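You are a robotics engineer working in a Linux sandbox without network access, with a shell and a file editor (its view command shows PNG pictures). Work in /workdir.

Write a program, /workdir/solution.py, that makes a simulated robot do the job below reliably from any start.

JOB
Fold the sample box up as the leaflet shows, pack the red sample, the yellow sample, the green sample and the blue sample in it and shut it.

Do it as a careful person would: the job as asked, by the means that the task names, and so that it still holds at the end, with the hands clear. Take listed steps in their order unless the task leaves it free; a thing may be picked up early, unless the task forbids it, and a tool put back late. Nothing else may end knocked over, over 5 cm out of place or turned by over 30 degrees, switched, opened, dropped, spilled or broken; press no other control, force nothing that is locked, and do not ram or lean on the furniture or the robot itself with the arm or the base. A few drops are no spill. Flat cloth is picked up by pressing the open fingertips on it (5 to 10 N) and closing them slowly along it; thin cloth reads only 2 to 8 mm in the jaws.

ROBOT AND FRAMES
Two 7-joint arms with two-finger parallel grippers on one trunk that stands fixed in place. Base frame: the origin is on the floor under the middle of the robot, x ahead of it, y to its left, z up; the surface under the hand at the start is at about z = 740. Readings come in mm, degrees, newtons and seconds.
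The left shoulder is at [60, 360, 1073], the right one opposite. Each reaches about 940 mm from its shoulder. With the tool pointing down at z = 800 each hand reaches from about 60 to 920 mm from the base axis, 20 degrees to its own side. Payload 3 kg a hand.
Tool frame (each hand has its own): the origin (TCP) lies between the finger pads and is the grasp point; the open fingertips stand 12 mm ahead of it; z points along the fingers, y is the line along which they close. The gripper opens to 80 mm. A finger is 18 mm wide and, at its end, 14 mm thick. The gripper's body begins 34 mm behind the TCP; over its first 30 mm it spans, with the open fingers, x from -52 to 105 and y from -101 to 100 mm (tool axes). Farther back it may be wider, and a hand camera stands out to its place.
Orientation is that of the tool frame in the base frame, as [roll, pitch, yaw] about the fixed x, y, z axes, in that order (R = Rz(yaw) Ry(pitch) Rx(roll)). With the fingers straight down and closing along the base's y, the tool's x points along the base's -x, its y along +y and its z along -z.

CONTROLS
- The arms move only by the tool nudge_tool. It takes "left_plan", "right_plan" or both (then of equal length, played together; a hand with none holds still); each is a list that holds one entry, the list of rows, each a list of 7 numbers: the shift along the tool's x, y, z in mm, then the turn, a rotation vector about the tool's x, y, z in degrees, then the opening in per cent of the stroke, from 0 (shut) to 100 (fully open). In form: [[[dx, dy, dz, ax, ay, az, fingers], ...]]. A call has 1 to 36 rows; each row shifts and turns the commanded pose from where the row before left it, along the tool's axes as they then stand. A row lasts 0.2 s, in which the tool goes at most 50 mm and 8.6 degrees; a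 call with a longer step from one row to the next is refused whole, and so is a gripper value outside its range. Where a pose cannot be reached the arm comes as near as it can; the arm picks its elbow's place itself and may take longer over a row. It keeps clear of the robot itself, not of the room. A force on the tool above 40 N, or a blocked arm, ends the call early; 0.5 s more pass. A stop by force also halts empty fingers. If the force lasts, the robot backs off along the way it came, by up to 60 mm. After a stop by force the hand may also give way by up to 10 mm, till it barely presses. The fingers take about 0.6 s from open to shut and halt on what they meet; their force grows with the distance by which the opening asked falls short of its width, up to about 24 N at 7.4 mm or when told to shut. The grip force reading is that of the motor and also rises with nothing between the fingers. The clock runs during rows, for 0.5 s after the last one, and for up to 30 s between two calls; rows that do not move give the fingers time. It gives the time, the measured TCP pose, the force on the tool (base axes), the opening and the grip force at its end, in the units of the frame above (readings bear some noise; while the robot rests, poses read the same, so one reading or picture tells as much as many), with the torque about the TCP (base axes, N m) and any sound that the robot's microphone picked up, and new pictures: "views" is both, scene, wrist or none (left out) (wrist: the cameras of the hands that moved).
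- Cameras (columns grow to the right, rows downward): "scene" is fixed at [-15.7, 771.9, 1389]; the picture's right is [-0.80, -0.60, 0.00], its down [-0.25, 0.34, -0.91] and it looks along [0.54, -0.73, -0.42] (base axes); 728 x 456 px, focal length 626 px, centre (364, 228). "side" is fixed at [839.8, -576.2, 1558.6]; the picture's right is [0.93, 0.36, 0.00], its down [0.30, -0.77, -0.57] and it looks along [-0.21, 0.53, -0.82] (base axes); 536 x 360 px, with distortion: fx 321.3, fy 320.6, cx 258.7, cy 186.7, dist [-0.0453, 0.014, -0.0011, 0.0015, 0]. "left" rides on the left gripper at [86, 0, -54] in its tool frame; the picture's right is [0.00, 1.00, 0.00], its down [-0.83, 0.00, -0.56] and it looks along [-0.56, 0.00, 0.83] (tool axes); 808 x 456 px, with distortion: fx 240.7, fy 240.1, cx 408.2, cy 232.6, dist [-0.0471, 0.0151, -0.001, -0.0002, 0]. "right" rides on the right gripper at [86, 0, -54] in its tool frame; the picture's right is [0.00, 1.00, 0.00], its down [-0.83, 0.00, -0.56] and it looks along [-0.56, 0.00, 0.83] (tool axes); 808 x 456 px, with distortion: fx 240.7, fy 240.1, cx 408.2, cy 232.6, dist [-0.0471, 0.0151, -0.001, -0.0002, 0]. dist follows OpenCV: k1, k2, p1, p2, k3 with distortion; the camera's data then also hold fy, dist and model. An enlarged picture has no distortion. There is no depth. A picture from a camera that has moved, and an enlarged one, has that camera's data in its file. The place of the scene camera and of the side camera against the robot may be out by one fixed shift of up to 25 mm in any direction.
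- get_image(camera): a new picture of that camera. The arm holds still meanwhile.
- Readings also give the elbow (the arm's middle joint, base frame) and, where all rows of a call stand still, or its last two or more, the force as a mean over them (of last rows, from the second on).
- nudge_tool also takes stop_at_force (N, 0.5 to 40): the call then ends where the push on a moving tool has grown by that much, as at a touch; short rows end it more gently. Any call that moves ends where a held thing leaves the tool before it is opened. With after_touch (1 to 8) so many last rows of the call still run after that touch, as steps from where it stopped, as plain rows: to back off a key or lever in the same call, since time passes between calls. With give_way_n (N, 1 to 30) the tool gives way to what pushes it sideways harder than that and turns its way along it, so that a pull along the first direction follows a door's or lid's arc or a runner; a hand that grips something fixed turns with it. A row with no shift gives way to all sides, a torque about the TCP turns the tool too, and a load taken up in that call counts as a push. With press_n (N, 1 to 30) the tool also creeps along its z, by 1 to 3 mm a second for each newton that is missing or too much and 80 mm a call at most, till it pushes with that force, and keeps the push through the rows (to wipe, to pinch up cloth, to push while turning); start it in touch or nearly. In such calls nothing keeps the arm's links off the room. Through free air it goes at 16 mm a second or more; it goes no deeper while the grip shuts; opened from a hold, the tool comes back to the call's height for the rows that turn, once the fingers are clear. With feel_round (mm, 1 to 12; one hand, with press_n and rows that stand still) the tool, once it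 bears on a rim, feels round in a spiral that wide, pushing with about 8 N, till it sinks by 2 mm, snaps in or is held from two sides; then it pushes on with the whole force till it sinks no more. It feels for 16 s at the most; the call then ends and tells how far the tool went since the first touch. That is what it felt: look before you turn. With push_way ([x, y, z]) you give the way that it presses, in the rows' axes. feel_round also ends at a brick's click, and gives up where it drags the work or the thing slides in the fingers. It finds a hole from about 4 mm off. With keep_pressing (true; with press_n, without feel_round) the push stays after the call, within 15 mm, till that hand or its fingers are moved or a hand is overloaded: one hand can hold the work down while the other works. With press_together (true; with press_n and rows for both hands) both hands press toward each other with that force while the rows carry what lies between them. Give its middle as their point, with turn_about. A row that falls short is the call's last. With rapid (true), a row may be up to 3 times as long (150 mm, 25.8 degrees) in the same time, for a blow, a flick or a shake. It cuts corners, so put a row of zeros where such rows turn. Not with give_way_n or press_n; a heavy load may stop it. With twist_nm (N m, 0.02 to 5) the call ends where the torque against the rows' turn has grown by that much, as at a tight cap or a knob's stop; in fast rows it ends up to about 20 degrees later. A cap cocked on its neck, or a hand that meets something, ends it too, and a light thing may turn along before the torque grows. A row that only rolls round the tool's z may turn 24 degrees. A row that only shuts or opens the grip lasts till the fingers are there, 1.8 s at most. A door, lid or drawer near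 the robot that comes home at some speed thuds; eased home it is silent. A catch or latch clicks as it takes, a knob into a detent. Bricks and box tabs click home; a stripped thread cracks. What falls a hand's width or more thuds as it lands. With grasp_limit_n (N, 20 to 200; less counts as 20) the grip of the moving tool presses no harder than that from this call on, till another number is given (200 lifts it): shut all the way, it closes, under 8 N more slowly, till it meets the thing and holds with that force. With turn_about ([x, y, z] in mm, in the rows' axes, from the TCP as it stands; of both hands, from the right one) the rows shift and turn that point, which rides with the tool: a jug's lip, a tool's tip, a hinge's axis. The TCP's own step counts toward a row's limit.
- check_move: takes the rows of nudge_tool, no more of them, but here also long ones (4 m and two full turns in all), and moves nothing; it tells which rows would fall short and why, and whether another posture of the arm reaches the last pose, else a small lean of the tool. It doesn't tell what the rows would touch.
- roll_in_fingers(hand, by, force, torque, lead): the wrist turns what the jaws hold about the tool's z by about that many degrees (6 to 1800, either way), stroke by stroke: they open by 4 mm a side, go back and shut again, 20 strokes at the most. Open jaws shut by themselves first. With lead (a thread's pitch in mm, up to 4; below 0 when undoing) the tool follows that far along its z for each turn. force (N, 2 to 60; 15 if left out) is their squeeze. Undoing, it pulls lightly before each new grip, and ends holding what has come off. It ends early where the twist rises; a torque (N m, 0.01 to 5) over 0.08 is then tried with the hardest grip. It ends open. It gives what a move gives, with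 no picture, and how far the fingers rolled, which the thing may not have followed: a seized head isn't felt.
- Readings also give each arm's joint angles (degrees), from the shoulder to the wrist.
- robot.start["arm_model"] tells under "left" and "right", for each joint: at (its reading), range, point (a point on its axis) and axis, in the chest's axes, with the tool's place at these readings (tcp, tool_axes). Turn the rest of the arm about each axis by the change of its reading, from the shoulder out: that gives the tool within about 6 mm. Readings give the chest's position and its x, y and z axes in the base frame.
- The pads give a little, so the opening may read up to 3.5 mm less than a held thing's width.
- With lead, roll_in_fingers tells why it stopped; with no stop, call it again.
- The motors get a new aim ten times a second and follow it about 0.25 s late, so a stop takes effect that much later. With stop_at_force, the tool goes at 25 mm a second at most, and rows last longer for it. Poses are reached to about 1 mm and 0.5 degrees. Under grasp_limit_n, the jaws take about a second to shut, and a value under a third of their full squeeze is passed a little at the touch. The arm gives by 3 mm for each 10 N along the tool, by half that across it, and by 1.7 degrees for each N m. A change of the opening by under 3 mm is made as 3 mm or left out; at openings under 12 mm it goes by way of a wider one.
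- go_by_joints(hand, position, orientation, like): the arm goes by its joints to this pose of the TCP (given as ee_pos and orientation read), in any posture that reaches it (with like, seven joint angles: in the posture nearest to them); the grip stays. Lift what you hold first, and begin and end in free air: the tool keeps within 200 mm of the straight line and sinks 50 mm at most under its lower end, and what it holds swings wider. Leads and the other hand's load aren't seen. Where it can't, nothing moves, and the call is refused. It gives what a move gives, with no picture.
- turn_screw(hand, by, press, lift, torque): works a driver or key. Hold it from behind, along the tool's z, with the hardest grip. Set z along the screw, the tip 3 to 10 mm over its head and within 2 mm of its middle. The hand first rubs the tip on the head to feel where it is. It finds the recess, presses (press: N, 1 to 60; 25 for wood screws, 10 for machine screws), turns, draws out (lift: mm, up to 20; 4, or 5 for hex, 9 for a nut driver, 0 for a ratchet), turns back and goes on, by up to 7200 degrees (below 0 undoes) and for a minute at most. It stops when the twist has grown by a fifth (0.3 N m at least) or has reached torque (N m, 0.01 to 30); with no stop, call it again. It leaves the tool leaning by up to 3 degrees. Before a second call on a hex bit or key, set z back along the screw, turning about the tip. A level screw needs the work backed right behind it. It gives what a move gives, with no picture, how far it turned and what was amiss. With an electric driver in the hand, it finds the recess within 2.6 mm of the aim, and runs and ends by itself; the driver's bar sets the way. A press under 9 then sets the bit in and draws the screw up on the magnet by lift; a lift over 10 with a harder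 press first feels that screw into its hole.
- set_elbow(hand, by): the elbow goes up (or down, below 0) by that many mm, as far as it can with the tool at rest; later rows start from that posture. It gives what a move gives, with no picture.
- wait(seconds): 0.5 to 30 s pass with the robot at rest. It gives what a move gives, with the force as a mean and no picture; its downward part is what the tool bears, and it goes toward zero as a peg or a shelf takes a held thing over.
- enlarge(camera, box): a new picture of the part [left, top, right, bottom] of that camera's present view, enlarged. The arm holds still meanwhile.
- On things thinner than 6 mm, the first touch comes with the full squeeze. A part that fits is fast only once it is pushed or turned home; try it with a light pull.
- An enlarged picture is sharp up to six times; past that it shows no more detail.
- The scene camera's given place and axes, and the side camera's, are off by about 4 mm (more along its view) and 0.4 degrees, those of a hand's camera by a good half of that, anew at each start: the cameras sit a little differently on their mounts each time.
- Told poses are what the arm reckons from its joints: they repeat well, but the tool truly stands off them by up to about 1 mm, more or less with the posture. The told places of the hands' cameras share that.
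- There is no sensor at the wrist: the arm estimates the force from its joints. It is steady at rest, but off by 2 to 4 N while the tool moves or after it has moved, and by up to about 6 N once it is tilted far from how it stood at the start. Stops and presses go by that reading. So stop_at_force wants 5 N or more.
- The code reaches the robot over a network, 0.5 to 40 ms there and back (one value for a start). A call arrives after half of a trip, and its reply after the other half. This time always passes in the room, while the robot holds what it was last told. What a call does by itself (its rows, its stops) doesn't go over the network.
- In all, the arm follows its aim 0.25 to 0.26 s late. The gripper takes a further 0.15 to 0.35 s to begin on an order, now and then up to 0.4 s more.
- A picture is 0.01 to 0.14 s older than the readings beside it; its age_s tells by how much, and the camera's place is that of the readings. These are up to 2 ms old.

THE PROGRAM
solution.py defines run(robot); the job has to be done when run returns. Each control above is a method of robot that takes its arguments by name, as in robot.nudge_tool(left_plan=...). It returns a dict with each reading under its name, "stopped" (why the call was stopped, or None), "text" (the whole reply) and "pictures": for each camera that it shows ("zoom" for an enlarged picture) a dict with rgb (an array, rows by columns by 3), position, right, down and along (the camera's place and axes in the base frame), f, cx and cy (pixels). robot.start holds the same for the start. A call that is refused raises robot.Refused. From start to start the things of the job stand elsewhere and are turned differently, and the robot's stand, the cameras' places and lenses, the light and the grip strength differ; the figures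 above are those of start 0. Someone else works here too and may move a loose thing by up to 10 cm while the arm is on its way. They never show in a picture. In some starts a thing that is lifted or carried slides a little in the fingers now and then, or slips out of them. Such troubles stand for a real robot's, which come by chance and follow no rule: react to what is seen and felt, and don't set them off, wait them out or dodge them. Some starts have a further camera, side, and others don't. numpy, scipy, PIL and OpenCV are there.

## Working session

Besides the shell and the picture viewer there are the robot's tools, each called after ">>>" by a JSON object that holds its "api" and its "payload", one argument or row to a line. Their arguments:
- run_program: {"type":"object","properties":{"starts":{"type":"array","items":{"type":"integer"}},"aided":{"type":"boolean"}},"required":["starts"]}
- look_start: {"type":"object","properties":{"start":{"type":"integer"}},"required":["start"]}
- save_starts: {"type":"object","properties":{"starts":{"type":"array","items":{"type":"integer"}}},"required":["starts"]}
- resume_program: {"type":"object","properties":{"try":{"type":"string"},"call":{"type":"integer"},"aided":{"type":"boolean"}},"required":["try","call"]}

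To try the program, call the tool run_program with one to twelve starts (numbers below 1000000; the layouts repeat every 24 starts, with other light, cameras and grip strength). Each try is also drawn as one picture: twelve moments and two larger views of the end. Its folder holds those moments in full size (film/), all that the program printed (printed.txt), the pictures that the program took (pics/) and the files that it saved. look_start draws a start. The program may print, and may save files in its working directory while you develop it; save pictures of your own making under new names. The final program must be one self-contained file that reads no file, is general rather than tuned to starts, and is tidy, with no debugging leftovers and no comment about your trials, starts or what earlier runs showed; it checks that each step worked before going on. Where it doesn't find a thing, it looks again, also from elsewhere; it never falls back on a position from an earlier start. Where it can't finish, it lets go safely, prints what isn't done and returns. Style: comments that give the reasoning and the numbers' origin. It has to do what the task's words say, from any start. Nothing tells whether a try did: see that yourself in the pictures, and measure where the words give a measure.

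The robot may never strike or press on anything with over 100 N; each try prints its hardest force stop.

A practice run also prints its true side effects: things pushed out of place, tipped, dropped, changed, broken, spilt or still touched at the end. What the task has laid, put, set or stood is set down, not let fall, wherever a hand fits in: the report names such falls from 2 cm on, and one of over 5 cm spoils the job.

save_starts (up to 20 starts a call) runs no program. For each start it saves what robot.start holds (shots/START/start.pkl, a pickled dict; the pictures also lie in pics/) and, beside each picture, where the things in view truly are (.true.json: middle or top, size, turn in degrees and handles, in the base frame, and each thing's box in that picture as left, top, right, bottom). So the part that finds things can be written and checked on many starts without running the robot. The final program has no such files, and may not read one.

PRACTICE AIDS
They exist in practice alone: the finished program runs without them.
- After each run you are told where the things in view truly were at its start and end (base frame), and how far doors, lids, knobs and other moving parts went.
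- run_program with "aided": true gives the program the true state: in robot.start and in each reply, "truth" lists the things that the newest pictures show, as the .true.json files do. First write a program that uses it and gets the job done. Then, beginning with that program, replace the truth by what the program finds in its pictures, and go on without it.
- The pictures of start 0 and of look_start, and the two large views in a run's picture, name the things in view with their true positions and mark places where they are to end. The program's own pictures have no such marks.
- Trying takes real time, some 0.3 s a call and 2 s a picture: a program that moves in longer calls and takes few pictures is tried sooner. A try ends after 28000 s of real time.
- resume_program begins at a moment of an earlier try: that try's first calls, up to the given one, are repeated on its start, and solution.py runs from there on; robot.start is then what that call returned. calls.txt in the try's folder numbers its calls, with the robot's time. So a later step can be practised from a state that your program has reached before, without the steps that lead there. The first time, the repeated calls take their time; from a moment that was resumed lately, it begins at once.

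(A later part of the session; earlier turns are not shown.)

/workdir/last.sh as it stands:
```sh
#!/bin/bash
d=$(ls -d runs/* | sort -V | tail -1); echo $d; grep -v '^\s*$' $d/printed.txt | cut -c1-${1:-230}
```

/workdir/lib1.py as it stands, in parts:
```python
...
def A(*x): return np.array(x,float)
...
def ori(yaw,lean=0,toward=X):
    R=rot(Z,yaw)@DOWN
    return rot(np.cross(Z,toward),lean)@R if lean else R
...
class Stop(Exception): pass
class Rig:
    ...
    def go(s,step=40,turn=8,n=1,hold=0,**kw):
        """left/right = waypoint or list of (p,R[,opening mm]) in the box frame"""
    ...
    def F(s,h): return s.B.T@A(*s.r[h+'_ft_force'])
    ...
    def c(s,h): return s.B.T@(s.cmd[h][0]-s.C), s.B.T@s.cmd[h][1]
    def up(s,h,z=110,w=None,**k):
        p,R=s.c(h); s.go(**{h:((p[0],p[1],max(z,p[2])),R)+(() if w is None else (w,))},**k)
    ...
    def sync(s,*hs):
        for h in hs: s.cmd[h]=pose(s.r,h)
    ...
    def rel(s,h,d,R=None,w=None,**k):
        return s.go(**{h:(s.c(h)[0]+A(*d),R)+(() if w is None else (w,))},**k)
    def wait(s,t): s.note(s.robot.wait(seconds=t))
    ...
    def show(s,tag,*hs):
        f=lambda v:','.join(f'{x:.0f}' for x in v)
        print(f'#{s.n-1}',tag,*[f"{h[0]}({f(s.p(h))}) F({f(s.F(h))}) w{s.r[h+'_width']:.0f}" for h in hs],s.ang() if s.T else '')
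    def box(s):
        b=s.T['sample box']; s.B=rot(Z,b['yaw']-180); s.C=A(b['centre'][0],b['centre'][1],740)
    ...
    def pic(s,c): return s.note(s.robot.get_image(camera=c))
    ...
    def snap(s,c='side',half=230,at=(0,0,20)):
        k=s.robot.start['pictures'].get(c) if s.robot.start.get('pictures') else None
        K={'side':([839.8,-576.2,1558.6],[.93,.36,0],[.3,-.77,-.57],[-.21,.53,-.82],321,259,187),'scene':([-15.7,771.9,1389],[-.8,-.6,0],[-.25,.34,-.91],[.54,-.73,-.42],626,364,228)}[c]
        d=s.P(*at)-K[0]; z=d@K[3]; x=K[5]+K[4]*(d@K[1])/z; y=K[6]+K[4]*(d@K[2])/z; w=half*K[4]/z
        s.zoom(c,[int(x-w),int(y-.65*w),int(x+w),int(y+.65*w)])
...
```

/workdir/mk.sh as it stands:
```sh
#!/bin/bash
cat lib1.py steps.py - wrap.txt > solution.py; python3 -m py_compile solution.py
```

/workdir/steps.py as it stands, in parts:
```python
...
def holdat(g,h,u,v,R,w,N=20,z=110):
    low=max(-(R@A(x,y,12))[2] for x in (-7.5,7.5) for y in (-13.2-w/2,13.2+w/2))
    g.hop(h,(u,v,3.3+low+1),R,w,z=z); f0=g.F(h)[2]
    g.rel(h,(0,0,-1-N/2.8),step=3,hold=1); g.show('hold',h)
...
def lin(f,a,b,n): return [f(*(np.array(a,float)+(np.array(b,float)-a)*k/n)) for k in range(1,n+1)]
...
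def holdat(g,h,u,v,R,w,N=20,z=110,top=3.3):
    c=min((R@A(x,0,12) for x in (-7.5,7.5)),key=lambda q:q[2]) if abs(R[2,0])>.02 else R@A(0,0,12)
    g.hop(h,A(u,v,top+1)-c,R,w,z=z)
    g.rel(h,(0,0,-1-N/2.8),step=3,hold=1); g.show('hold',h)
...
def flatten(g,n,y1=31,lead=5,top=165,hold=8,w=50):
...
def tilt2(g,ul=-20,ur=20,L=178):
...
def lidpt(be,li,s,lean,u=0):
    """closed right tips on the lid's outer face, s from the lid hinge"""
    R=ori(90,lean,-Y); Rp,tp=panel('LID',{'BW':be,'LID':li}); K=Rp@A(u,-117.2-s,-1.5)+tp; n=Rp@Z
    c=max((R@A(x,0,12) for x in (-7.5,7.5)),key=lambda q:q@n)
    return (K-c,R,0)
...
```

View /workdir/v/leaf.png

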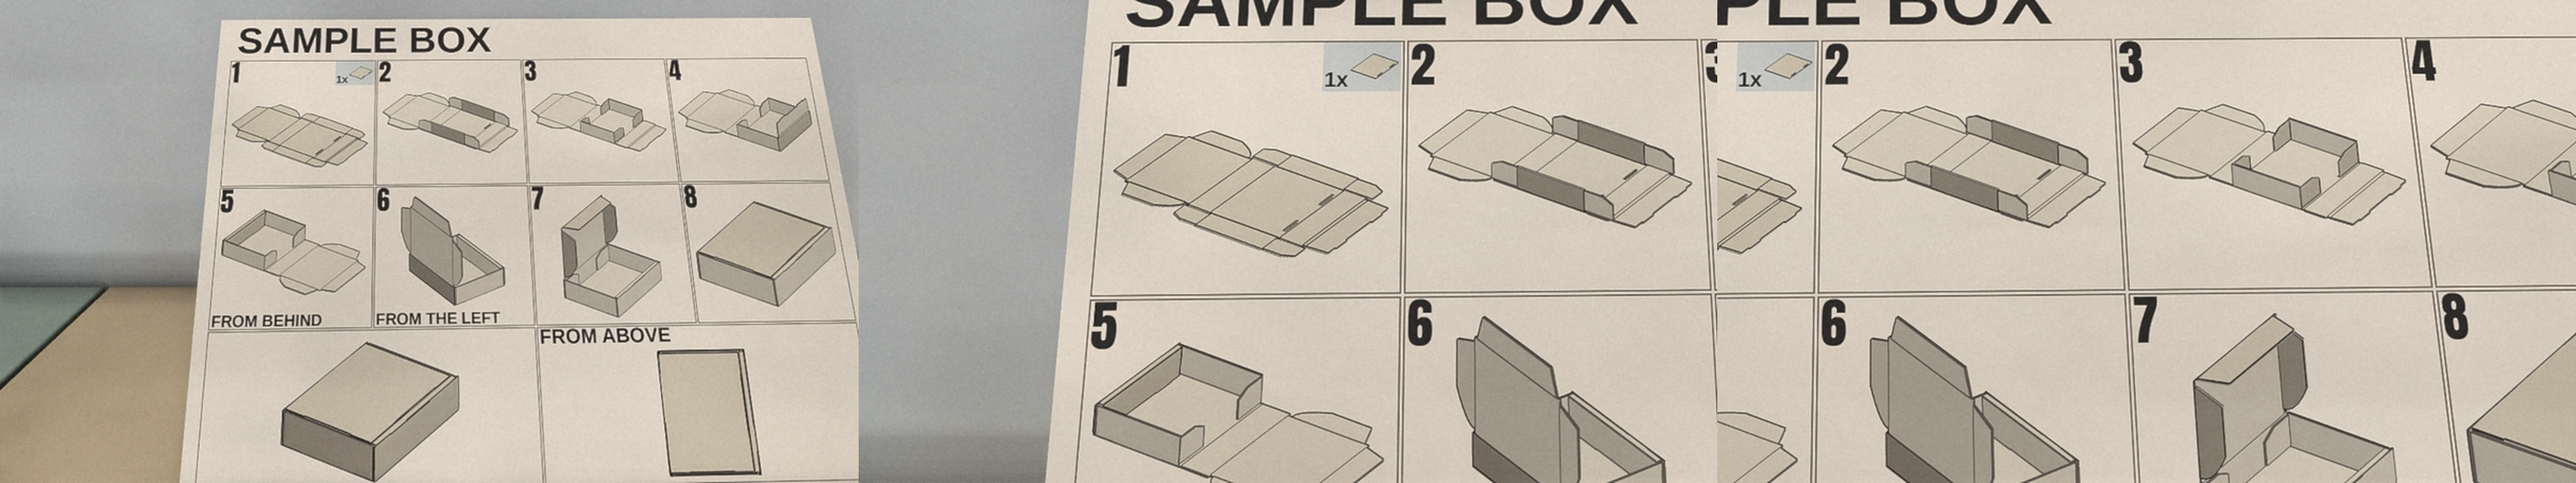

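```bash
cd /workdir; ./last.sh
```

```text
runs/054_start0
#0 start r(-3,27,56) F(-1,-1,6) w0 FW89.4 WT84.9 BW90.5 LID92.5 FL97.5 NW96.2 FWG97.5 |616,-145,0 y178 t0
#1 press r(-3,27,56) F(-2,-1,10) w0 FW89.4 WT84.9 BW90.6 LID92.5 FL97.6 NW96.2 FWG97.5 |616,-145,0 y178 t0
#2 press r(-3,27,56) F(-4,-2,14) w0 FW89.4 WT84.9 BW90.6 LID92.5 FL97.8 NW96.2 FWG97.5 |616,-145,0 y178 t0
#3 press r(-3,27,56) F(-6,-3,19) w0 FW89.4 WT84.9 BW90.6 LID92.5 FL98.0 NW96.2 FWG97.5 |616,-145,0 y178 t0
#4 press r(-2,27,56) F(-7,-3,23) w0 FW89.4 WT84.9 BW90.6 LID92.5 FL98.3 NW96.2 FWG97.5 |616,-145,0 y178 t0
#5 press r(-2,27,56) F(-9,-4,27) w0 FW89.4 WT84.9 BW90.6 LID92.5 FL98.7 NW96.2 FWG97.5 |616,-145,0 y178 t0
#7 rel r(-2,27,56) F(-4,-2,15) w0 FW89.4 WT84.9 BW90.6 LID92.7 FL102.4 NW96.2 FWG97.5 |616,-145,0 y179 t0
#8 rel r(-2,27,56) F(0,-0,2) w0 FW89.4 WT84.9 BW90.4 LID92.9 FL102.0 NW96.2 FWG97.5 |616,-145,0 y179 t0
#9 rel r(-2,27,61) F(2,0,-2) w0 FW89.4 WT84.9 BW89.9 LID90.1 FL99.3 NW96.2 FWG97.5 |616,-145,0 y179 t0
#10 rel r(-2,27,67) F(1,1,-1) w0 FW89.4 WT84.9 BW89.4 LID87.1 FL99.3 NW96.2 FWG97.5 |616,-144,0 y179 t0
#11 off r(-2,27,147) F(1,-1,-2) w0 FW89.4 WT84.9 BW77.5 LID61.1 FL99.2 NW96.2 FWG97.5 |616,-138,0 y178 t0
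#13 later r(-2,27,147) F(0,-1,-2) w0 FW89.4 WT84.9 BW77.8 LID60.9 FL99.2 NW95.7 FWG97.2 |615,-138,0 y178 t0
```

```bash
cd /workdir; cat >> steps.py <<'E'
def shut2(g):
    V=dict(views='wrist'); H='right'
    holdat(g,'left',0,71,ori(-90,30,Y),80,N=20,z=100,top=48.5)
    p,R,_=lidpt(38,0,122,60); g.up(H,220); g.go(right=(p+A(0,-40,100),R,0)); g.go(right=(p+A(0,-35,5),R,0),step=20); g.sync(H)
    g.go(right=(p,R,0),step=10,**V); g.show('under',H)
    g.go(right=lin(lidpt,(38,0,122,60),(88,8,115,25),8),step=12,**V); g.show('up',H)
    g.go(right=lin(lidpt,(88,8,115,25),(84,40,115,15),4),step=10,**V); g.show('40',H)
    g.go(right=lin(lidpt,(84,40,115,15),(80,58,115,10),4),step=10,**V); g.show('58',H)
    g.go(left=(g.c('left')[0]+A(0,60,60),None),step=20,**V); g.show('left off','left'); g.box()
    P=[(80,58),(78,72),(78,80),(78,86),(80,88),(84,89),(88,89),(90,90),(90,92)]
    for a,b in zip(P,P[1:]):
        g.go(right=lin(lidpt,a+(115,10),b+(115,10),2),step=5,hold=1,**V); g.show(f'{b}',H)
        if g.F(H)[2]>15: break
    g.wait(8)
    for i in range(3):
        g.rel(H,(0,0,5),step=3,hold=2,**V); g.show('rel',H)
    g.up(H,150,**V); g.show('off',H); g.wait(20); g.pic(H); g.show('later',H); g.snap()
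E
./mk.sh <<'E'
def run(robot):
    g=Rig(robot); V=dict(views='wrist'); g.g['left']=80; g.g['right']=50
    g.only=('BW','LID','NW','FWG','FL')
    flatten(g,'FL',y1=44,lead=2,top=146); g.up('left',100,**V); g.box()
    tilt2(g); g.pic('left'); g.box()
    shut2(g)
E
```

```text
(no output)
```

>>> {"api": "resume_program", "payload": {
  "try": "runs/052_start0",
  "call": 243,
  "aided": true
}}

```text
start 0: the program ran to its end; ended at 671 s after 52 calls; force stops 0; side effects: sample box lid is still touched; picture: runs/055_start0/film.png
truly, at the start (base frame, mm): sample box middle [660.0, -165.0, 741.0], turned 176.0 degrees; red sample middle [561.0, 61.0, 755.0], turned 115.0 degrees; sample box inside top [660.0, -167.0, 743.0], turned 176.0 degrees; yellow sample middle [805.0, 85.0, 755.0], turned 39.0 degrees; green sample middle [733.0, 71.0, 755.0], turned -105.0 degrees; blue sample middle [659.0, 139.0, 755.0], turned -146.0 degrees; sample box back wall middle [653.0, -260.0, 741.0], turned to -0.0 degrees (shut 90.0, open 0.0); sample box right back ear middle [540.0, -251.0, 741.0], turned to 0.0 degrees (shut 90.0, open 0.0); sample box lid middle [647.0, -348.0, 741.0], turned to 0.0 degrees (shut 90.0, open 0.0); sample box right lid wing middle [543.0, -344.0, 741.0], turned to 0.0 degrees (shut 90.0, open 0.0); sample box right side middle [546.0, -158.0, 741.0], turned to 0.0 degrees (shut 90.0, open 0.0); sample box left back ear middle [767.0, -267.0, 741.0], turned to 0.0 degrees (shut 90.0, open 0.0); sample box lid flap middle [641.0, -433.0, 741.0], turned to 0.0 degrees (shut 90.0, open 0.0); sample box left lid wing middle [751.0, -358.0, 741.0], turned to 0.0 degrees (shut 90.0, open 0.0); sample box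 left side middle [774.0, -173.0, 741.0], turned to 0.0 degrees (shut 90.0, open 0.0); sample box front wall middle [667.0, -71.0, 741.0], turned to -0.0 degrees (shut 90.0, open 0.0)
truly, at the end (base frame, mm): sample box middle [616.0, -70.0, 742.0], turned 179.0 degrees; red sample middle [561.0, 61.0, 755.0], turned 115.0 degrees; sample box inside top [615.0, -71.0, 743.0], turned 179.0 degrees; yellow sample middle [805.0, 85.0, 755.0], turned 39.0 degrees; green sample middle [733.0, 71.0, 755.0], turned -105.0 degrees; blue sample middle [662.0, 144.0, 755.0], turned -147.0 degrees; sample box lid flap middle [615.0, -79.0, 896.0], turned to 70.1 degrees (shut 90.0, open 0.0); sample box lid middle [615.0, -129.0, 840.0], turned to 54.7 degrees (shut 90.0, open 0.0); sample box wall top middle [617.0, -1.0, 787.0], turned to 85.2 degrees (shut 90.0, open 0.0); sample box inner wall middle [617.0, -5.0, 765.0], turned to 93.9 degrees (shut 90.0, open 0.0); sample box front wall middle [617.0, 2.0, 764.0], turned to 89.4 degrees (shut 90.0, open 0.0); sample box left lid wing middle [700.0, -114.0, 835.0], turned to 97.5 degrees (shut 90.0, open 0.0); sample box right lid wing middle [530.0, -111.0, 835.0], turned to 96.2 degrees (shut 90.0, open 0.0); sample box left side middle [707.0, -71.0, 764.0], turned to 89.0 degrees (shut 90.0, open 0.0); sample box back wall middle [614.0, -151.0, 762.0], turned to 64.0 degrees (shut 90.0, open 0.0); sample box right side middle [524.0, -68.0, 764.0], turned to 89.0 degrees (shut 90.0, open 0.0)
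truly, parts that move: sample box back wall turns from 90 (shut) to 0 (open) degrees: -0 at the start, -0 to 90.5 on the way, 64 at the end; sample box right back ear turns from 90 (shut) to 0 (open) degrees: 0 at the start, 0 to 90 on the way, 90 at the end; sample box lid turns from 90 (shut) to 0 (open) degrees: 0 at the start, 0 to 79.9 on the way, 54.7 at the end; sample box right lid wing turns from 90 (shut) to 0 (open) degrees: 0 at the start, 0 to 96.3 on the way, 96.2 at the end; sample box right side turns from 90 (shut) to 0 (open) degrees: 0 at the start, 0 to 89.1 on the way, 89 at the end; sample box left back ear turns from 90 (shut) to 0 (open) degrees: 0 at the start, 0 to 90 on the way, 90 at the end; sample box lid flap turns from 90 (shut) to 0 (open) degrees: 0 at the start, 0 to 145.6 on the way, 70.1 at the end; sample box left lid wing turns from 90 (shut) to 0 (open) degrees: 0 at the start, 0 to 97.6 on the way, 97.5 at the end
```

```bash
cd /workdir; ./last.sh
```

```text
runs/055_start0
#2 at r(0,-266,58) F(-0,-0,-2) w50 BW4 LID3 FL54 |616,-166,0 y178 t0
#3 90 r(-0,-225,41) F(-0,-5,-0) w51 LID1 FL91 FWG98 |616,-166,0 y178 t0
#4 120 r(0,-212,38) F(-1,-4,-1) w51 LID1 FL121 NW96 FWG98 |616,-166,0 y178 t0
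#5 145 r(0,-204,30) F(-0,-4,1) w51 FL144 NW96 FWG98 |616,-166,0 y178 t0
#6 top r(0,-204,30) F(0,-4,1) w51 FL145 NW96 FWG98 |616,-166,0 y178 t0
#9 off r(-0,-237,120) F(-1,1,-2) w50 BW5 LID3 FL86 |615,-166,0 y178 t0
#13 pinched l(-21,69,39) F(-2,-1,-2) w10 LID3 FL86 NW96 FWG98 |614,-165,1 y178 t0
#14 tilted l(-21,79,39) F(-1,-0,-1) w10 LID3 FL86 NW96 FWG98 |614,-162,19 y178 t14
   J [-39.7, 31.6, 27.1, 116.2, 33.2, 50.4, -38.0]
#17 under r(20,-193,98) F(1,-1,1) w80 BW7 LID5 FL109 NW96 FWG98 |614,-161,17 y178 t13
#18 hooked r(20,-161,146) F(1,-1,-2) w80 LID7 FL94 NW96 FWG98 |614,-162,18 y178 t14
#19 flat l(-21,67,40) F(0,3,-1) w10 LID12 FL87 NW96 FWG98 |614,-166,1 y178 t0
#21 97 r(20,-30,191) F(-0,-2,-1) w80 LID16 FL87 NW96 FWG98 |614,-167,0 y178 t0
   J [-28.1, 22.7, 38.4, 120.8, 40.6, 41.5, -21.5]
#24 45 r(20,-170,136) F(1,-0,2) w80 LID7 FL87 NW96 FWG98 |615,-167,0 y178 t0
#25 out r(20,-215,232) F(0,-0,-3) w80 BW44 FL87 |615,-167,0 y178 t0
#31 hold l(1,70,62) F(-4,-1,12) w80 FL87 |615,-167,1 y178 t0
#35 under r(-0,-219,103) F(2,-1,-0) w0 LID7 FL87 NW96 FWG98 |615,-167,1 y178 t0
#36 up r(-1,-75,170) F(2,-1,-2) w0 LID13 FL87 NW96 FWG98 |615,-167,1 y178 t0
#37 40 r(-1,-24,153) F(1,-1,-1) w0 LID32 FL87 NW96 FWG98 |615,-167,1 y178 t0
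#38 58 r(-1,-5,136) F(-0,-2,-2) w0 LID45 FL87 NW96 FWG98 |615,-167,1 y178 t0
#39 left off l(0,130,115) F(-1,0,-2) w80 BW90 LID43 FL87 NW96 FWG98 |615,-163,0 y179 t0
#40 (78, 72) r(-0,8,116) F(0,-1,-2) w0 BW90 LID56 FL87 NW96 FWG98 |615,-160,0 y179 t0
#41 (78, 80) r(-1,15,101) F(1,0,-1) w0 BW90 LID65 FL87 NW96 FWG98 |614,-159,0 y179 t0
#42 (78, 86) r(-1,19,90) F(2,-1,-1) w0 BW90 LID72 FL87 NW96 FWG98 |614,-160,0 y179 t0
#43 (80, 88) r(0,22,87) F(-1,-4,8) w0 BW90 LID73 FL86 NW96 FWG98 |615,-157,0 y179 t0
#44 (84, 89) r(2,41,86) F(-2,-5,20) w0 BW90 LID74 FL85 NW96 FWG98 |618,-139,0 y179 t0
#46 rel r(-1,42,80) F(1,1,-1) w0 BW90 LID78 FL70 NW96 FWG98 |615,-138,1 y179 t0
#47 rel r(-1,42,86) F(0,0,-0) w0 BW90 LID75 FL70 NW96 FWG98 |615,-137,0 y179 t0
#48 rel r(-1,42,90) F(-0,-1,-1) w0 BW89 LID73 FL70 NW96 FWG98 |615,-135,0 y179 t0
#49 off r(-1,43,150) F(-0,-2,-2) w0 BW64 LID55 FL70 NW96 FWG98 |616,-70,1 y179 t0
#51 later r(-1,43,150) F(-0,-2,-2) w0 BW64 LID55 FL70 NW96 FWG98 |616,-70,1 y179 t0
```

```bash
cd /workdir; ./mk.sh <<'E'
def run(robot):
    g=Rig(robot); V=dict(views='wrist'); g.g['left']=80; g.g['right']=0; H='right'
    g.only=('BW','LID','NW','FWG','FL'); g.dec=1
    g.rel('left',(0,0,-5),step=3)
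    g.go(right=[lidpt(90,30,115,25),lidpt(90,20,95,30),lidpt(90,45,95,30)],step=8,**V); g.show('45',H,'left')
    for a in (55,62,68,72,76,80):
        g.go(right=lidpt(90,a,95,30),step=4,hold=1,**V); g.show(f'{a}',H,'left')
        if g.F(H)[2]>15: break
    g.go(left=(g.c('left')[0]+A(0,30,30),None),step=10,**V); g.show('left off','left'); g.box()
    g.go(left=(g.c('left')[0]+A(0,60,60),None),step=20)
    for a in (84,87,89,91,93,96,99):
        g.go(right=lidpt(90,a,95,30),step=4,hold=1,**V); g.show(f'{a}',H)
        if g.F(H)[2]>15: break
    g.wait(8)
    for a in (92,88,84,78,70,55):
        g.go(right=lidpt(90,a,95,30),step=4,hold=1,**V); g.show(f'rel {a}',H)
    g.rel(H,(0,-70,30),step=10,**V); g.show('off',H); g.wait(20); g.pic(H); g.show('later',H); g.snap()
E
```

```text
(no output)
```

>>> {"api": "resume_program", "payload": {
  "try": "runs/055_start0",
  "call": 281,
  "aided": true
}}

```text
start 0: the program ran to its end; ended at 686 s after 24 calls; force stops 0; side effects: sample box lid is still touched; picture: runs/056_start0/film.png
truly, at the start (base frame, mm): sample box middle [660.0, -165.0, 741.0], turned 176.0 degrees; red sample middle [561.0, 61.0, 755.0], turned 115.0 degrees; sample box inside top [660.0, -167.0, 743.0], turned 176.0 degrees; yellow sample middle [805.0, 85.0, 755.0], turned 39.0 degrees; green sample middle [733.0, 71.0, 755.0], turned -105.0 degrees; blue sample middle [659.0, 139.0, 755.0], turned -146.0 degrees; sample box back wall middle [653.0, -260.0, 741.0], turned to -0.0 degrees (shut 90.0, open 0.0); sample box right back ear middle [540.0, -251.0, 741.0], turned to 0.0 degrees (shut 90.0, open 0.0); sample box lid middle [647.0, -348.0, 741.0], turned to 0.0 degrees (shut 90.0, open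 0.0); sample box right lid wing middle [543.0, -344.0, 741.0], turned to 0.0 degrees (shut 90.0, open 0.0); sample box right side middle [546.0, -158.0, 741.0], turned to 0.0 degrees (shut 90.0, open 0.0); sample box left back ear middle [767.0, -267.0, 741.0], turned to 0.0 degrees (shut 90.0, open 0.0); sample box lid flap middle [641.0, -433.0, 741.0], turned to 0.0 degrees (shut 90.0, open 0.0); sample box left lid wing middle [751.0, -358.0, 741.0], turned to 0.0 degrees (shut 90.0, open 0.0); sample box left side middle [774.0, -173.0, 741.0], turned to 0.0 degrees (shut 90.0, open 0.0); sample box front wall middle [667.0, -71.0, 741.0], turned to -0.0 degrees (shut 90.0, open 0.0)
truly, at the end (base frame, mm): sample box middle [617.0, -157.0, 741.0], turned 178.0 degrees; red sample middle [561.0, 61.0, 755.0], turned 115.0 degrees; sample box inside top [617.0, -159.0, 743.0], turned 178.0 degrees; yellow sample middle [805.0, 85.0, 755.0], turned 39.0 degrees; green sample middle [733.0, 71.0, 755.0], turned -105.0 degrees; blue sample middle [662.0, 144.0, 755.0], turned -147.0 degrees; sample box lid middle [614.0, -236.0, 841.0], turned to 53.8 degrees (shut 90.0, open 0.0); sample box lid flap middle [615.0, -205.0, 919.0], turned to 23.7 degrees (shut 90.0, open 0.0); sample box right lid wing middle [530.0, -216.0, 839.0], turned to 96.2 degrees (shut 90.0, open 0.0); sample box left lid wing middle [700.0, -222.0, 839.0], turned to 97.4 degrees (shut 90.0, open 0.0); sample box back wall middle [614.0, -242.0, 760.0], turned to 53.2 degrees (shut 90.0, open 0.0); sample box wall top middle [619.0, -88.0, 787.0], turned to 85.3 degrees (shut 90.0, open 0.0); sample box right back ear middle [548.0, -224.0, 764.0], turned to 86.3 degrees (shut 90.0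, open 0.0); sample box left back ear middle [681.0, -229.0, 764.0], turned to 86.3 degrees (shut 90.0, open 0.0); sample box front wall middle [619.0, -85.0, 764.0], turned to 89.4 degrees (shut 90.0, open 0.0); sample box inner wall middle [619.0, -92.0, 765.0], turned to 93.8 degrees (shut 90.0, open 0.0)
truly, parts that move: sample box back wall turns from 90 (shut) to 0 (open) degrees: -0 at the start, -0 to 90.6 on the way, 53.2 at the end; sample box right back ear turns from 90 (shut) to 0 (open) degrees: 0 at the start, 0 to 89.3 on the way, 86.3 at the end; sample box lid turns from 90 (shut) to 0 (open) degrees: 0 at the start, 0 to 88 on the way, 53.8 at the end; sample box right lid wing turns from 90 (shut) to 0 (open) degrees: 0 at the start, 0 to 96.3 on the way, 96.2 at the end; sample box right side turns from 90 (shut) to 0 (open) degrees: 0 at the start, 0 to 89.1 on the way, 89 at the end; sample box left back ear turns from 90 (shut) to 0 (open) degrees: 0 at the start, 0 to 89.1 on the way, 86.3 at the end; sample box lid flap turns from 90 (shut) to 0 (open) degrees: 0 at the start, -0.3 to 145.6 on the way, 23.7 at the end; sample box left lid wing turns from 90 (shut) to 0 (open) degrees: 0 at the start, 0 to 97.6 on the way, 97.4 at the end
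```

```bash
cd /workdir; ./last.sh
```

```text
runs/056_start0
#2 45 r(0,-17,122) F(-1,-3,-1) w0 l(2,70,62) F(-5,1,22) w80 BW90.6 LID44.5 FL86.6 NW96.3 FWG97.5 |615,-167,1 y178 t1
#3 55 r(0,-7,110) F(1,-4,-0) w0 l(2,70,62) F(-4,0,21) w80 BW90.6 LID54.1 FL86.6 NW96.3 FWG97.5 |615,-167,1 y178 t0
#4 62 r(-0,13,107) F(1,-4,-2) w0 l(2,70,62) F(-5,0,21) w80 BW90.6 LID61.3 FL86.6 NW96.2 FWG97.5 |615,-167,1 y178 t1
#5 68 r(0,13,105) F(-6,-10,13) w0 l(2,70,62) F(-5,1,20) w80 BW90.6 LID62.8 FL86.8 NW96.2 FWG97.5 |616,-167,0 y178 t0
#6 72 r(1,14,102) F(-9,-12,23) w0 l(2,71,62) F(-3,1,19) w80 BW90.6 LID64.2 FL90.1 NW96.2 FWG97.5 |616,-167,0 y178 t0
#7 left off l(0,101,80) F(-1,2,-4) w80 BW90.5 LID70.2 FL33.5 NW96.2 FWG97.5 |616,-166,0 y178 t0
#9 84 r(1,23,73) F(0,-1,1) w0 BW90.6 LID83.5 FL49.8 NW96.2 FWG97.5 |617,-165,0 y178 t0
#10 87 r(1,24,70) F(-1,-1,4) w0 BW90.6 LID85.3 FL37.3 NW96.2 FWG97.5 |618,-165,0 y178 t0
#11 89 r(1,24,68) F(-1,-1,8) w0 BW90.6 LID86.3 FL27.1 NW96.2 FWG97.5 |618,-165,0 y178 t0
#12 91 r(1,24,66) F(-1,-1,11) w0 BW90.4 LID87.9 FL7.3 NW96.2 FWG97.5 |618,-165,0 y178 t0
#13 93 r(1,25,65) F(-4,-1,18) w0 BW90.5 LID87.9 FL5.5 NW96.2 FWG97.5 |618,-165,0 y178 t0
#15 rel 92 r(1,25,65) F(-2,-1,14) w0 BW90.6 LID88.0 NW96.2 FWG97.5 |618,-165,0 y178 t0
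#16 rel 88 r(1,25,66) F(1,-1,2) w0 BW90.5 LID87.4 FL11.9 NW96.2 FWG97.5 |618,-164,0 y178 t0
#17 rel 84 r(1,24,72) F(2,-0,-1) w0 BW89.3 LID85.3 FL23.4 NW96.2 FWG97.5 |617,-163,1 y179 t0
#18 rel 78 r(0,23,82) F(1,1,-1) w0 BW86.8 LID81.1 FL23.4 NW96.2 FWG97.5 |617,-161,0 y178 t0
#19 rel 70 r(1,19,94) F(-0,0,-1) w0 BW85.0 LID75.0 FL23.4 NW96.2 FWG97.5 |617,-160,0 y178 t0
#20 rel 55 r(1,-6,109) F(1,-0,-2) w0 BW81.8 LID63.4 FL23.6 NW96.2 FWG97.5 |617,-159,1 y178 t0
#21 off r(0,-76,139) F(1,-0,-2) w0 BW53.2 LID53.8 FL23.7 NW96.2 FWG97.4 |617,-157,0 y178 t0
#23 later r(0,-76,139) F(1,-1,-2) w0 BW53.2 LID53.8 FL23.7 NW96.2 FWG97.4 |617,-157,0 y178 t0
```

```bash
cd /workdir; ./mk.sh <<'E'
def run(robot):
    g=Rig(robot); V=dict(views='wrist'); g.g['left']=80; g.g['right']=0; H='right'
    g.only=('BW','LID','NW','FWG','FL'); g.dec=1
    g.go(left=(g.c('left')[0]+A(0,35,12),None),step=10); g.sync('left')
    R=ori(-90,25,Y); c=R@A(-8.75,0,12)
    f=lambda v,z:(A(0,v,z)-c,R,80)
    g.go(left=f(85,55),step=10)
    for a in (62,68,71,72.5):
        g.go(right=lidpt(90,a,95,30),step=4,hold=1,**V); g.show(f'{a}',H,'left')
    g.box()
    for v in (70,66,63,61):
        g.go(left=f(v,55),step=3,hold=1,**V); g.show(f'v{v}',H,'left')
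    for a in (75,78,81):
        g.go(right=lidpt(90,a,95,30),step=4,hold=1,**V); g.show(f'{a}',H,'left')
        if g.F(H)[2]>15: raise Stop('jam')
    g.go(left=(g.c('left')[0]+A(0,30,30),None),step=10,**V); g.show('left off','left'); g.box()
    g.go(left=(g.c('left')[0]+A(0,60,60),None),step=20)
    for a in (84,87,89,91,93,96,99):
        g.go(right=lidpt(90,a,95,30),step=4,hold=1,**V); g.show(f'{a}',H)
        if g.F(H)[2]>15: break
    g.wait(8)
    for a in (92,88,84,78,70,55):
        g.go(right=lidpt(90,a,95,30),step=4,hold=1,**V); g.show(f'rel {a}',H)
    g.rel(H,(0,-70,30),step=10,**V); g.show('off',H); g.wait(20); g.pic(H); g.show('later',H); g.snap()
E
```

```text
(no output)
```

>>> {"api": "resume_program", "payload": {
  "try": "runs/056_start0",
  "call": 284,
  "aided": true
}}

```text
start 0: the program ran to its end; ended at 651 s after 14 calls; force stops 0; side effects: sample box lid is still touched; sample box flap is still touched; picture: runs/057_start0/film.png
truly, at the start (base frame, mm): sample box middle [660.0, -165.0, 741.0], turned 176.0 degrees; red sample middle [561.0, 61.0, 755.0], turned 115.0 degrees; sample box inside top [660.0, -167.0, 743.0], turned 176.0 degrees; yellow sample middle [805.0, 85.0, 755.0], turned 39.0 degrees; green sample middle [733.0, 71.0, 755.0], turned -105.0 degrees; blue sample middle [659.0, 139.0, 755.0], turned -146.0 degrees; sample box back wall middle [653.0, -260.0, 741.0], turned to -0.0 degrees (shut 90.0, open 0.0); sample box right back ear middle [540.0, -251.0, 741.0], turned to 0.0 degrees (shut 90.0, open 0.0); sample box lid middle [647.0, -348.0, 741.0], turned to 0.0 degrees (shut 90.0, open 0.0); sample box right lid wing middle [543.0, -344.0, 741.0], turned to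 0.0 degrees (shut 90.0, open 0.0); sample box right side middle [546.0, -158.0, 741.0], turned to 0.0 degrees (shut 90.0, open 0.0); sample box left back ear middle [767.0, -267.0, 741.0], turned to 0.0 degrees (shut 90.0, open 0.0); sample box lid flap middle [641.0, -433.0, 741.0], turned to 0.0 degrees (shut 90.0, open 0.0); sample box left lid wing middle [751.0, -358.0, 741.0], turned to 0.0 degrees (shut 90.0, open 0.0); sample box left side middle [774.0, -173.0, 741.0], turned to 0.0 degrees (shut 90.0, open 0.0); sample box front wall middle [667.0, -71.0, 741.0], turned to -0.0 degrees (shut 90.0, open 0.0)
truly, at the end (base frame, mm): sample box middle [621.0, -107.0, 741.0], turned 179.0 degrees; red sample middle [561.0, 61.0, 755.0], turned 115.0 degrees; sample box inside top [621.0, -109.0, 743.0], turned 179.0 degrees; yellow sample middle [805.0, 85.0, 755.0], turned 39.0 degrees; green sample middle [733.0, 71.0, 755.0], turned -105.0 degrees; blue sample middle [662.0, 144.0, 755.0], turned -147.0 degrees; sample box lid middle [621.0, -116.0, 810.0], turned to 68.9 degrees (shut 90.0, open 0.0); sample box lid flap middle [622.0, -62.0, 817.0], turned to 136.0 degrees (shut 90.0, open 0.0); sample box wall top middle [622.0, -39.0, 787.0], turned to 85.3 degrees (shut 90.0, open 0.0); sample box inner wall middle [622.0, -43.0, 765.0], turned to 93.7 degrees (shut 90.0, open 0.0); sample box front wall middle [622.0, -35.0, 764.0], turned to 89.4 degrees (shut 90.0, open 0.0); sample box back wall middle [620.0, -179.0, 764.0], turned to 90.6 degrees (shut 90.0, open 0.0); sample box right lid wing middle [536.0, -107.0, 795.0], turned to 96.2 degrees (shut 90.0, open 0.0); sample box left lid wing middle [706.0, -109.0, 795.0], turned to 97.5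 degrees (shut 90.0, open 0.0); sample box right back ear middle [554.0, -175.0, 764.0], turned to 90.0 degrees (shut 90.0, open 0.0); sample box left back ear middle [687.0, -176.0, 764.0], turned to 90.0 degrees (shut 90.0, open 0.0)
truly, parts that move: sample box back wall turns from 90 (shut) to 0 (open) degrees: -0 at the start, -0 to 90.6 on the way, 90.6 at the end; sample box right back ear turns from 90 (shut) to 0 (open) degrees: 0 at the start, 0 to 90.1 on the way, 90 at the end; sample box lid turns from 90 (shut) to 0 (open) degrees: 0 at the start, 0 to 68.9 on the way, 68.9 at the end; sample box right lid wing turns from 90 (shut) to 0 (open) degrees: 0 at the start, 0 to 96.3 on the way, 96.2 at the end; sample box right side turns from 90 (shut) to 0 (open) degrees: 0 at the start, 0 to 89 on the way, 89 at the end; sample box left back ear turns from 90 (shut) to 0 (open) degrees: 0 at the start, 0 to 90 on the way, 90 at the end; sample box lid flap turns from 90 (shut) to 0 (open) degrees: 0 at the start, 0 to 136 on the way, 136 at the end; sample box left lid wing turns from 90 (shut) to 0 (open) degrees: 0 at the start, 0 to 97.5 on the way, 97.5 at the end
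```

```bash
cd /workdir; ./last.sh
```

```text
runs/057_start0
#3 62 r(0,12,106) F(1,-3,-2) w0 l(-0,99,63) F(-1,2,0) w80 BW90.6 LID51.0 FL86.6 NW96.2 FWG97.5 |618,-135,1 y179 t0
#4 68 r(0,17,97) F(0,-0,-0) w0 l(-0,99,63) F(-1,1,0) w80 BW90.5 LID58.1 NW96.2 FWG97.5 |618,-135,0 y179 t0
#5 71 r(0,18,96) F(-2,-4,6) w0 l(-0,99,63) F(-1,1,-0) w80 BW90.5 LID59.2 NW96.2 FWG97.5 |618,-135,0 y179 t0
#6 72.5 r(0,18,95) F(-4,-5,11) w0 l(-0,99,63) F(-0,1,-0) w80 BW90.5 LID59.4 NW96.2 FWG97.5 |618,-135,0 y179 t0
#7 v70 r(-2,-13,91) F(2,-1,0) w0 l(0,84,62) F(-1,-1,-2) w80 BW90.4 LID63.6 FL86.6 NW96.2 FWG97.5 |618,-135,0 y179 t0
#8 v66 r(-2,-13,91) F(2,-1,0) w0 l(-0,80,62) F(-1,0,-2) w80 BW90.5 LID63.6 FL86.6 NW96.2 FWG97.5 |618,-135,0 y179 t0
#9 v63 r(-2,-13,91) F(2,-1,-0) w0 l(0,77,62) F(-2,0,-2) w80 BW90.5 LID63.6 FL86.6 NW96.2 FWG97.5 |618,-135,0 y179 t0
#10 v61 r(-2,-13,91) F(2,-1,0) w0 l(-0,75,62) F(-1,0,-2) w80 BW90.5 LID63.6 FL86.6 NW96.2 FWG97.5 |618,-135,0 y179 t0
#11 75 r(1,17,88) F(0,-9,3) w0 l(1,76,62) F(-1,4,-2) w80 BW90.5 LID66.9 FL134.2 NW96.2 FWG97.5 |621,-108,0 y179 t0
#12 78 r(1,18,87) F(-2,-9,12) w0 l(1,77,60) F(1,5,-6) w80 BW90.5 LID67.8 FL134.2 NW96.2 FWG97.5 |621,-107,0 y179 t0
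#13 81 r(1,19,86) F(-5,-11,20) w0 l(1,78,59) F(2,6,-9) w80 BW90.6 LID68.9 FL136.0 NW96.2 FWG97.5 |621,-107,0 y179 t0
ABORT jam
```

```bash
cd /workdir; ./mk.sh <<'E'
def run(robot):
    g=Rig(robot); V=dict(views='wrist'); g.g['left']=80; g.g['right']=0; H='right'
    g.only=('BW','LID','NW','FWG','FL'); g.dec=1
    g.rel('left',(0,0,15),step=10); g.sync('left'); g.pic('left'); g.box()
    R=ori(-90,25,Y); c=R@A(-8.75,0,12)
    f=lambda v,z:(A(0,v,z)-c,R,80)
    g.go(left=[f(68,58),f(68,46)],step=3,**V); g.show('hold','left')
    p,Rr,_=lidpt(38,0,100,60); g.up(H,220); g.go(right=(p+A(0,-40,100),Rr,0)); g.go(right=(p+A(0,-35,5),Rr,0),step=20); g.sync(H)
    g.go(right=(p,Rr,0),step=10,**V); g.show('under',H)
    g.go(right=lin(lidpt,(38,0,100,60),(88,8,95,30),8),step=12,**V); g.show('up',H)
    g.go(right=lin(lidpt,(88,8,95,30),(90,55,95,30),6),step=12,**V); g.show('55',H,'left')
    for a in (62,68,71,72.5):
        g.go(right=lidpt(90,a,95,30),step=4,hold=1,**V); g.show(f'{a}',H,'left')
    g.go(left=[f(70,55)],step=3,**V); g.show('lifted','left'); g.box()
    for v in (66,63,61):
        g.go(left=f(v,55),step=3,hold=1,**V); g.show(f'v{v}',H,'left')
    for a in (75,78,81):
        g.go(right=lidpt(90,a,95,30),step=4,hold=1,**V); g.show(f'{a}',H,'left')
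        if g.F(H)[2]>15: raise Stop('jam')
    g.go(left=(g.c('left')[0]+A(0,30,30),None),step=10,**V); g.show('left off','left'); g.box()
    g.go(left=(g.c('left')[0]+A(0,60,60),None),step=20)
    for a in (84,87,89,91,93,96,99):
        g.go(right=lidpt(90,a,95,30),step=4,hold=1,**V); g.show(f'{a}',H)
        if g.F(H)[2]>15: break
    g.wait(8)
    for a in (92,88,84,78,70,55):
        g.go(right=lidpt(90,a,95,30),step=4,hold=1,**V); g.show(f'rel {a}',H)
    g.rel(H,(0,-70,30),step=10,**V); g.show('off',H); g.wait(20); g.pic(H); g.show('later',H); g.snap()
E
```

```text
(no output)
```

>>> {"api": "resume_program", "payload": {
  "try": "runs/055_start0",
  "call": 274,
  "aided": true
}}

```text
start 0: the program ran to its end; ended at 695 s after 40 calls; force stops 0; side effects: none; picture: runs/058_start0/film.png
truly, at the start (base frame, mm): sample box middle [660.0, -165.0, 741.0], turned 176.0 degrees; red sample middle [561.0, 61.0, 755.0], turned 115.0 degrees; sample box inside top [660.0, -167.0, 743.0], turned 176.0 degrees; yellow sample middle [805.0, 85.0, 755.0], turned 39.0 degrees; green sample middle [733.0, 71.0, 755.0], turned -105.0 degrees; blue sample middle [659.0, 139.0, 755.0], turned -146.0 degrees; sample box back wall middle [653.0, -260.0, 741.0], turned to -0.0 degrees (shut 90.0, open 0.0); sample box right back ear middle [540.0, -251.0, 741.0], turned to 0.0 degrees (shut 90.0, open 0.0); sample box lid middle [647.0, -348.0, 741.0], turned to 0.0 degrees (shut 90.0, open 0.0); sample box right lid wing middle [543.0, -344.0, 741.0], turned to 0.0 degrees (shut 90.0, open 0.0); sample box right side middle [546.0, -158.0, 741.0], turned to 0.0 degrees (shut 90.0, open 0.0); sample box left back ear middle [767.0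, -267.0, 741.0], turned to 0.0 degrees (shut 90.0, open 0.0); sample box lid flap middle [641.0, -433.0, 741.0], turned to 0.0 degrees (shut 90.0, open 0.0); sample box left lid wing middle [751.0, -358.0, 741.0], turned to 0.0 degrees (shut 90.0, open 0.0); sample box left side middle [774.0, -173.0, 741.0], turned to 0.0 degrees (shut 90.0, open 0.0); sample box front wall middle [667.0, -71.0, 741.0], turned to -0.0 degrees (shut 90.0, open 0.0)
truly, at the end (base frame, mm): sample box middle [617.0, -168.0, 741.0], turned 178.0 degrees; red sample middle [561.0, 61.0, 755.0], turned 115.0 degrees; yellow sample middle [805.0, 85.0, 755.0], turned 39.0 degrees; green sample middle [733.0, 71.0, 755.0], turned -105.0 degrees; blue sample middle [662.0, 144.0, 755.0], turned -147.0 degrees; sample box lid middle [616.0, -176.0, 795.0], turned to 85.8 degrees (shut 90.0, open 0.0); sample box back wall middle [614.0, -241.0, 764.0], turned to 86.5 degrees (shut 90.0, open 0.0); sample box left back ear middle [681.0, -238.0, 764.0], turned to 89.3 degrees (shut 90.0, open 0.0); sample box wall top middle [619.0, -99.0, 787.0], turned to 85.2 degrees (shut 90.0, open 0.0); sample box lid flap middle [619.0, -108.0, 786.0], turned to 90.9 degrees (shut 90.0, open 0.0); sample box right lid wing middle [531.0, -168.0, 779.0], turned to 96.2 degrees (shut 90.0, open 0.0); sample box left lid wing middle [701.0, -174.0, 779.0], turned to 97.5 degrees (shut 90.0, open 0.0); sample box front wall middle [619.0, -96.0, 764.0], turned to 89.4 degrees (shut 90.0, open 0.0); sample box inner wall middle [619.0, -103.0, 765.0], turned to 93.8 degrees (shut 90.0, open 0.0); sample box right side middle [525.0, -165.0, 764.0], turned to 89.5 degrees (shut 90.0, open 0.0); sample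 box left side middle [708.0, -171.0, 764.0], turned to 89.5 degrees (shut 90.0, open 0.0)
truly, parts that move: sample box back wall turns from 90 (shut) to 0 (open) degrees: -0 at the start, -0 to 90.6 on the way, 86.5 at the end; sample box right back ear turns from 90 (shut) to 0 (open) degrees: 0 at the start, 0 to 90.1 on the way, 90.1 at the end; sample box lid turns from 90 (shut) to 0 (open) degrees: 0 at the start, 0 to 93.4 on the way, 85.8 at the end; sample box right lid wing turns from 90 (shut) to 0 (open) degrees: 0 at the start, 0 to 96.3 on the way, 96.2 at the end; sample box right side turns from 90 (shut) to 0 (open) degrees: 0 at the start, 0 to 89.5 on the way, 89.5 at the end; sample box left back ear turns from 90 (shut) to 0 (open) degrees: 0 at the start, 0 to 90.1 on the way, 89.3 at the end; sample box lid flap turns from 90 (shut) to 0 (open) degrees: 0 at the start, 0 to 145.6 on the way, 90.9 at the end; sample box left lid wing turns from 90 (shut) to 0 (open) degrees: 0 at the start, 0 to 97.6 on the way, 97.5 at the end
```

```bash
cd /workdir; ./last.sh
```

```text
runs/058_start0
#3 hold l(1,80,57) F(-3,0,7) w79 LID6.7 FL86.7 FWG97.6 |615,-168,0 y178 t0
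#7 under r(-0,-202,89) F(3,-0,-3) w0 BW42.3 LID6.7 FL86.7 NW96.3 FWG97.6 |615,-168,1 y178 t0
#8 up r(1,-78,148) F(1,0,-0) w0 BW85.1 LID12.7 FL86.7 NW96.3 FWG97.6 |615,-168,1 y178 t0
#9 55 r(1,-7,109) F(1,-3,-2) w0 l(1,81,57) F(-3,1,7) w79 BW90.6 LID54.7 FL86.7 NW96.3 FWG97.5 |615,-168,2 y178 t1
#10 62 r(1,11,107) F(3,-3,-1) w0 l(1,81,57) F(-3,0,6) w79 BW90.6 LID61.4 FL86.6 NW96.3 FWG97.5 |616,-168,2 y178 t2
#11 68 r(1,16,98) F(3,-3,-0) w0 l(1,80,57) F(-2,-1,6) w79 BW90.6 LID67.5 FL86.6 NW96.3 FWG97.5 |616,-168,1 y178 t1
#12 71 r(1,18,93) F(2,-3,-2) w0 l(1,80,57) F(-2,-2,6) w79 BW90.5 LID70.5 FL86.6 NW96.3 FWG97.5 |616,-168,1 y178 t0
#13 72.5 r(1,18,92) F(3,-3,1) w0 l(1,80,57) F(-1,-1,6) w79 BW90.5 LID71.2 FL86.8 NW96.3 FWG97.5 |616,-168,0 y178 t0
#14 lifted l(0,82,63) F(-1,-0,-2) w80 BW90.5 LID72.2 FL86.3 NW96.3 FWG97.5 |615,-167,0 y178 t0
#15 v66 r(0,19,91) F(2,-2,-2) w0 l(0,79,62) F(-1,1,-1) w80 BW90.4 LID72.2 FL90.9 NW96.3 FWG97.5 |615,-167,0 y178 t0
#16 v63 r(0,19,91) F(2,-2,-2) w0 l(0,76,62) F(-1,2,-2) w80 BW90.4 LID72.2 FL96.3 NW96.3 FWG97.5 |615,-168,0 y178 t0
#17 v61 r(0,19,91) F(2,-2,-2) w0 l(0,75,63) F(-0,2,-2) w80 BW90.4 LID72.3 FL98.5 NW96.3 FWG97.5 |615,-168,0 y178 t0
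#18 75 r(1,19,87) F(2,-2,-2) w0 l(0,74,63) F(-1,1,-2) w80 BW90.2 LID74.8 FL96.8 NW96.3 FWG97.5 |615,-168,0 y178 t0
#19 78 r(1,21,82) F(2,-2,-1) w0 l(0,74,63) F(-1,1,-2) w80 BW90.4 LID77.7 FL96.9 NW96.3 FWG97.5 |615,-168,0 y178 t0
#20 81 r(1,22,77) F(0,-1,-1) w0 l(0,74,63) F(-1,1,-2) w80 BW90.3 LID80.9 FL96.1 NW96.3 FWG97.5 |615,-168,0 y178 t0
#21 left off l(0,104,93) F(-0,1,-2) w80 BW90.1 LID81.1 FL95.8 NW96.2 FWG97.5 |616,-168,0 y178 t0
#23 84 r(1,23,72) F(-1,-1,-0) w0 BW89.3 LID85.0 FL93.4 NW96.2 FWG97.5 |617,-168,0 y178 t0
#24 87 r(1,24,68) F(0,-1,-1) w0 BW89.5 LID87.6 FL91.9 NW96.2 FWG97.5 |616,-168,0 y178 t0
#25 89 r(1,24,64) F(0,-1,-1) w0 BW89.5 LID89.7 FL90.3 NW96.2 FWG97.5 |616,-168,0 y178 t0
#26 91 r(1,24,61) F(-0,-2,-0) w0 BW89.6 LID91.6 FL88.6 NW96.2 FWG97.5 |616,-168,0 y178 t0
#27 93 r(0,24,58) F(-1,-1,2) w0 BW89.7 LID93.2 FL87.0 NW96.2 FWG97.5 |616,-168,0 y178 t0
#28 96 r(0,24,58) F(-5,-1,14) w0 BW89.7 LID93.2 FL86.9 NW96.2 FWG97.5 |616,-168,0 y178 t0
#29 99 r(0,24,58) F(-9,-1,26) w0 BW89.6 LID93.2 FL86.9 NW96.2 FWG97.5 |616,-168,0 y178 t0
#31 rel 92 r(1,24,59) F(-1,-2,-1) w0 BW89.2 LID93.2 FL86.8 NW96.2 FWG97.5 |617,-168,0 y178 t0
#32 rel 88 r(1,24,66) F(-0,-1,-2) w0 BW87.1 LID91.2 FL88.1 NW96.2 FWG97.5 |617,-168,0 y178 t0
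#33 rel 84 r(1,23,72) F(-0,-2,-2) w0 BW86.8 LID87.8 FL90.1 NW96.2 FWG97.5 |617,-168,0 y178 t0
#34 rel 78 r(1,21,82) F(-0,-1,-2) w0 BW86.5 LID85.8 FL90.9 NW96.2 FWG97.5 |617,-168,0 y178 t0
#35 rel 70 r(1,18,94) F(1,-0,-2) w0 BW86.5 LID85.8 FL90.9 NW96.2 FWG97.5 |617,-168,0 y178 t0
#36 rel 55 r(1,-7,109) F(-0,-2,-1) w0 BW86.5 LID85.8 FL90.9 NW96.2 FWG97.5 |617,-168,0 y178 t0
#37 off r(0,-77,139) F(2,-2,-2) w0 BW86.5 LID85.8 FL90.9 NW96.2 FWG97.5 |617,-168,0 y178 t0
#39 later r(0,-77,139) F(2,-2,-2) w0 BW86.5 LID85.8 FL90.9 NW96.2 FWG97.5 |617,-168,0 y178 t0
```

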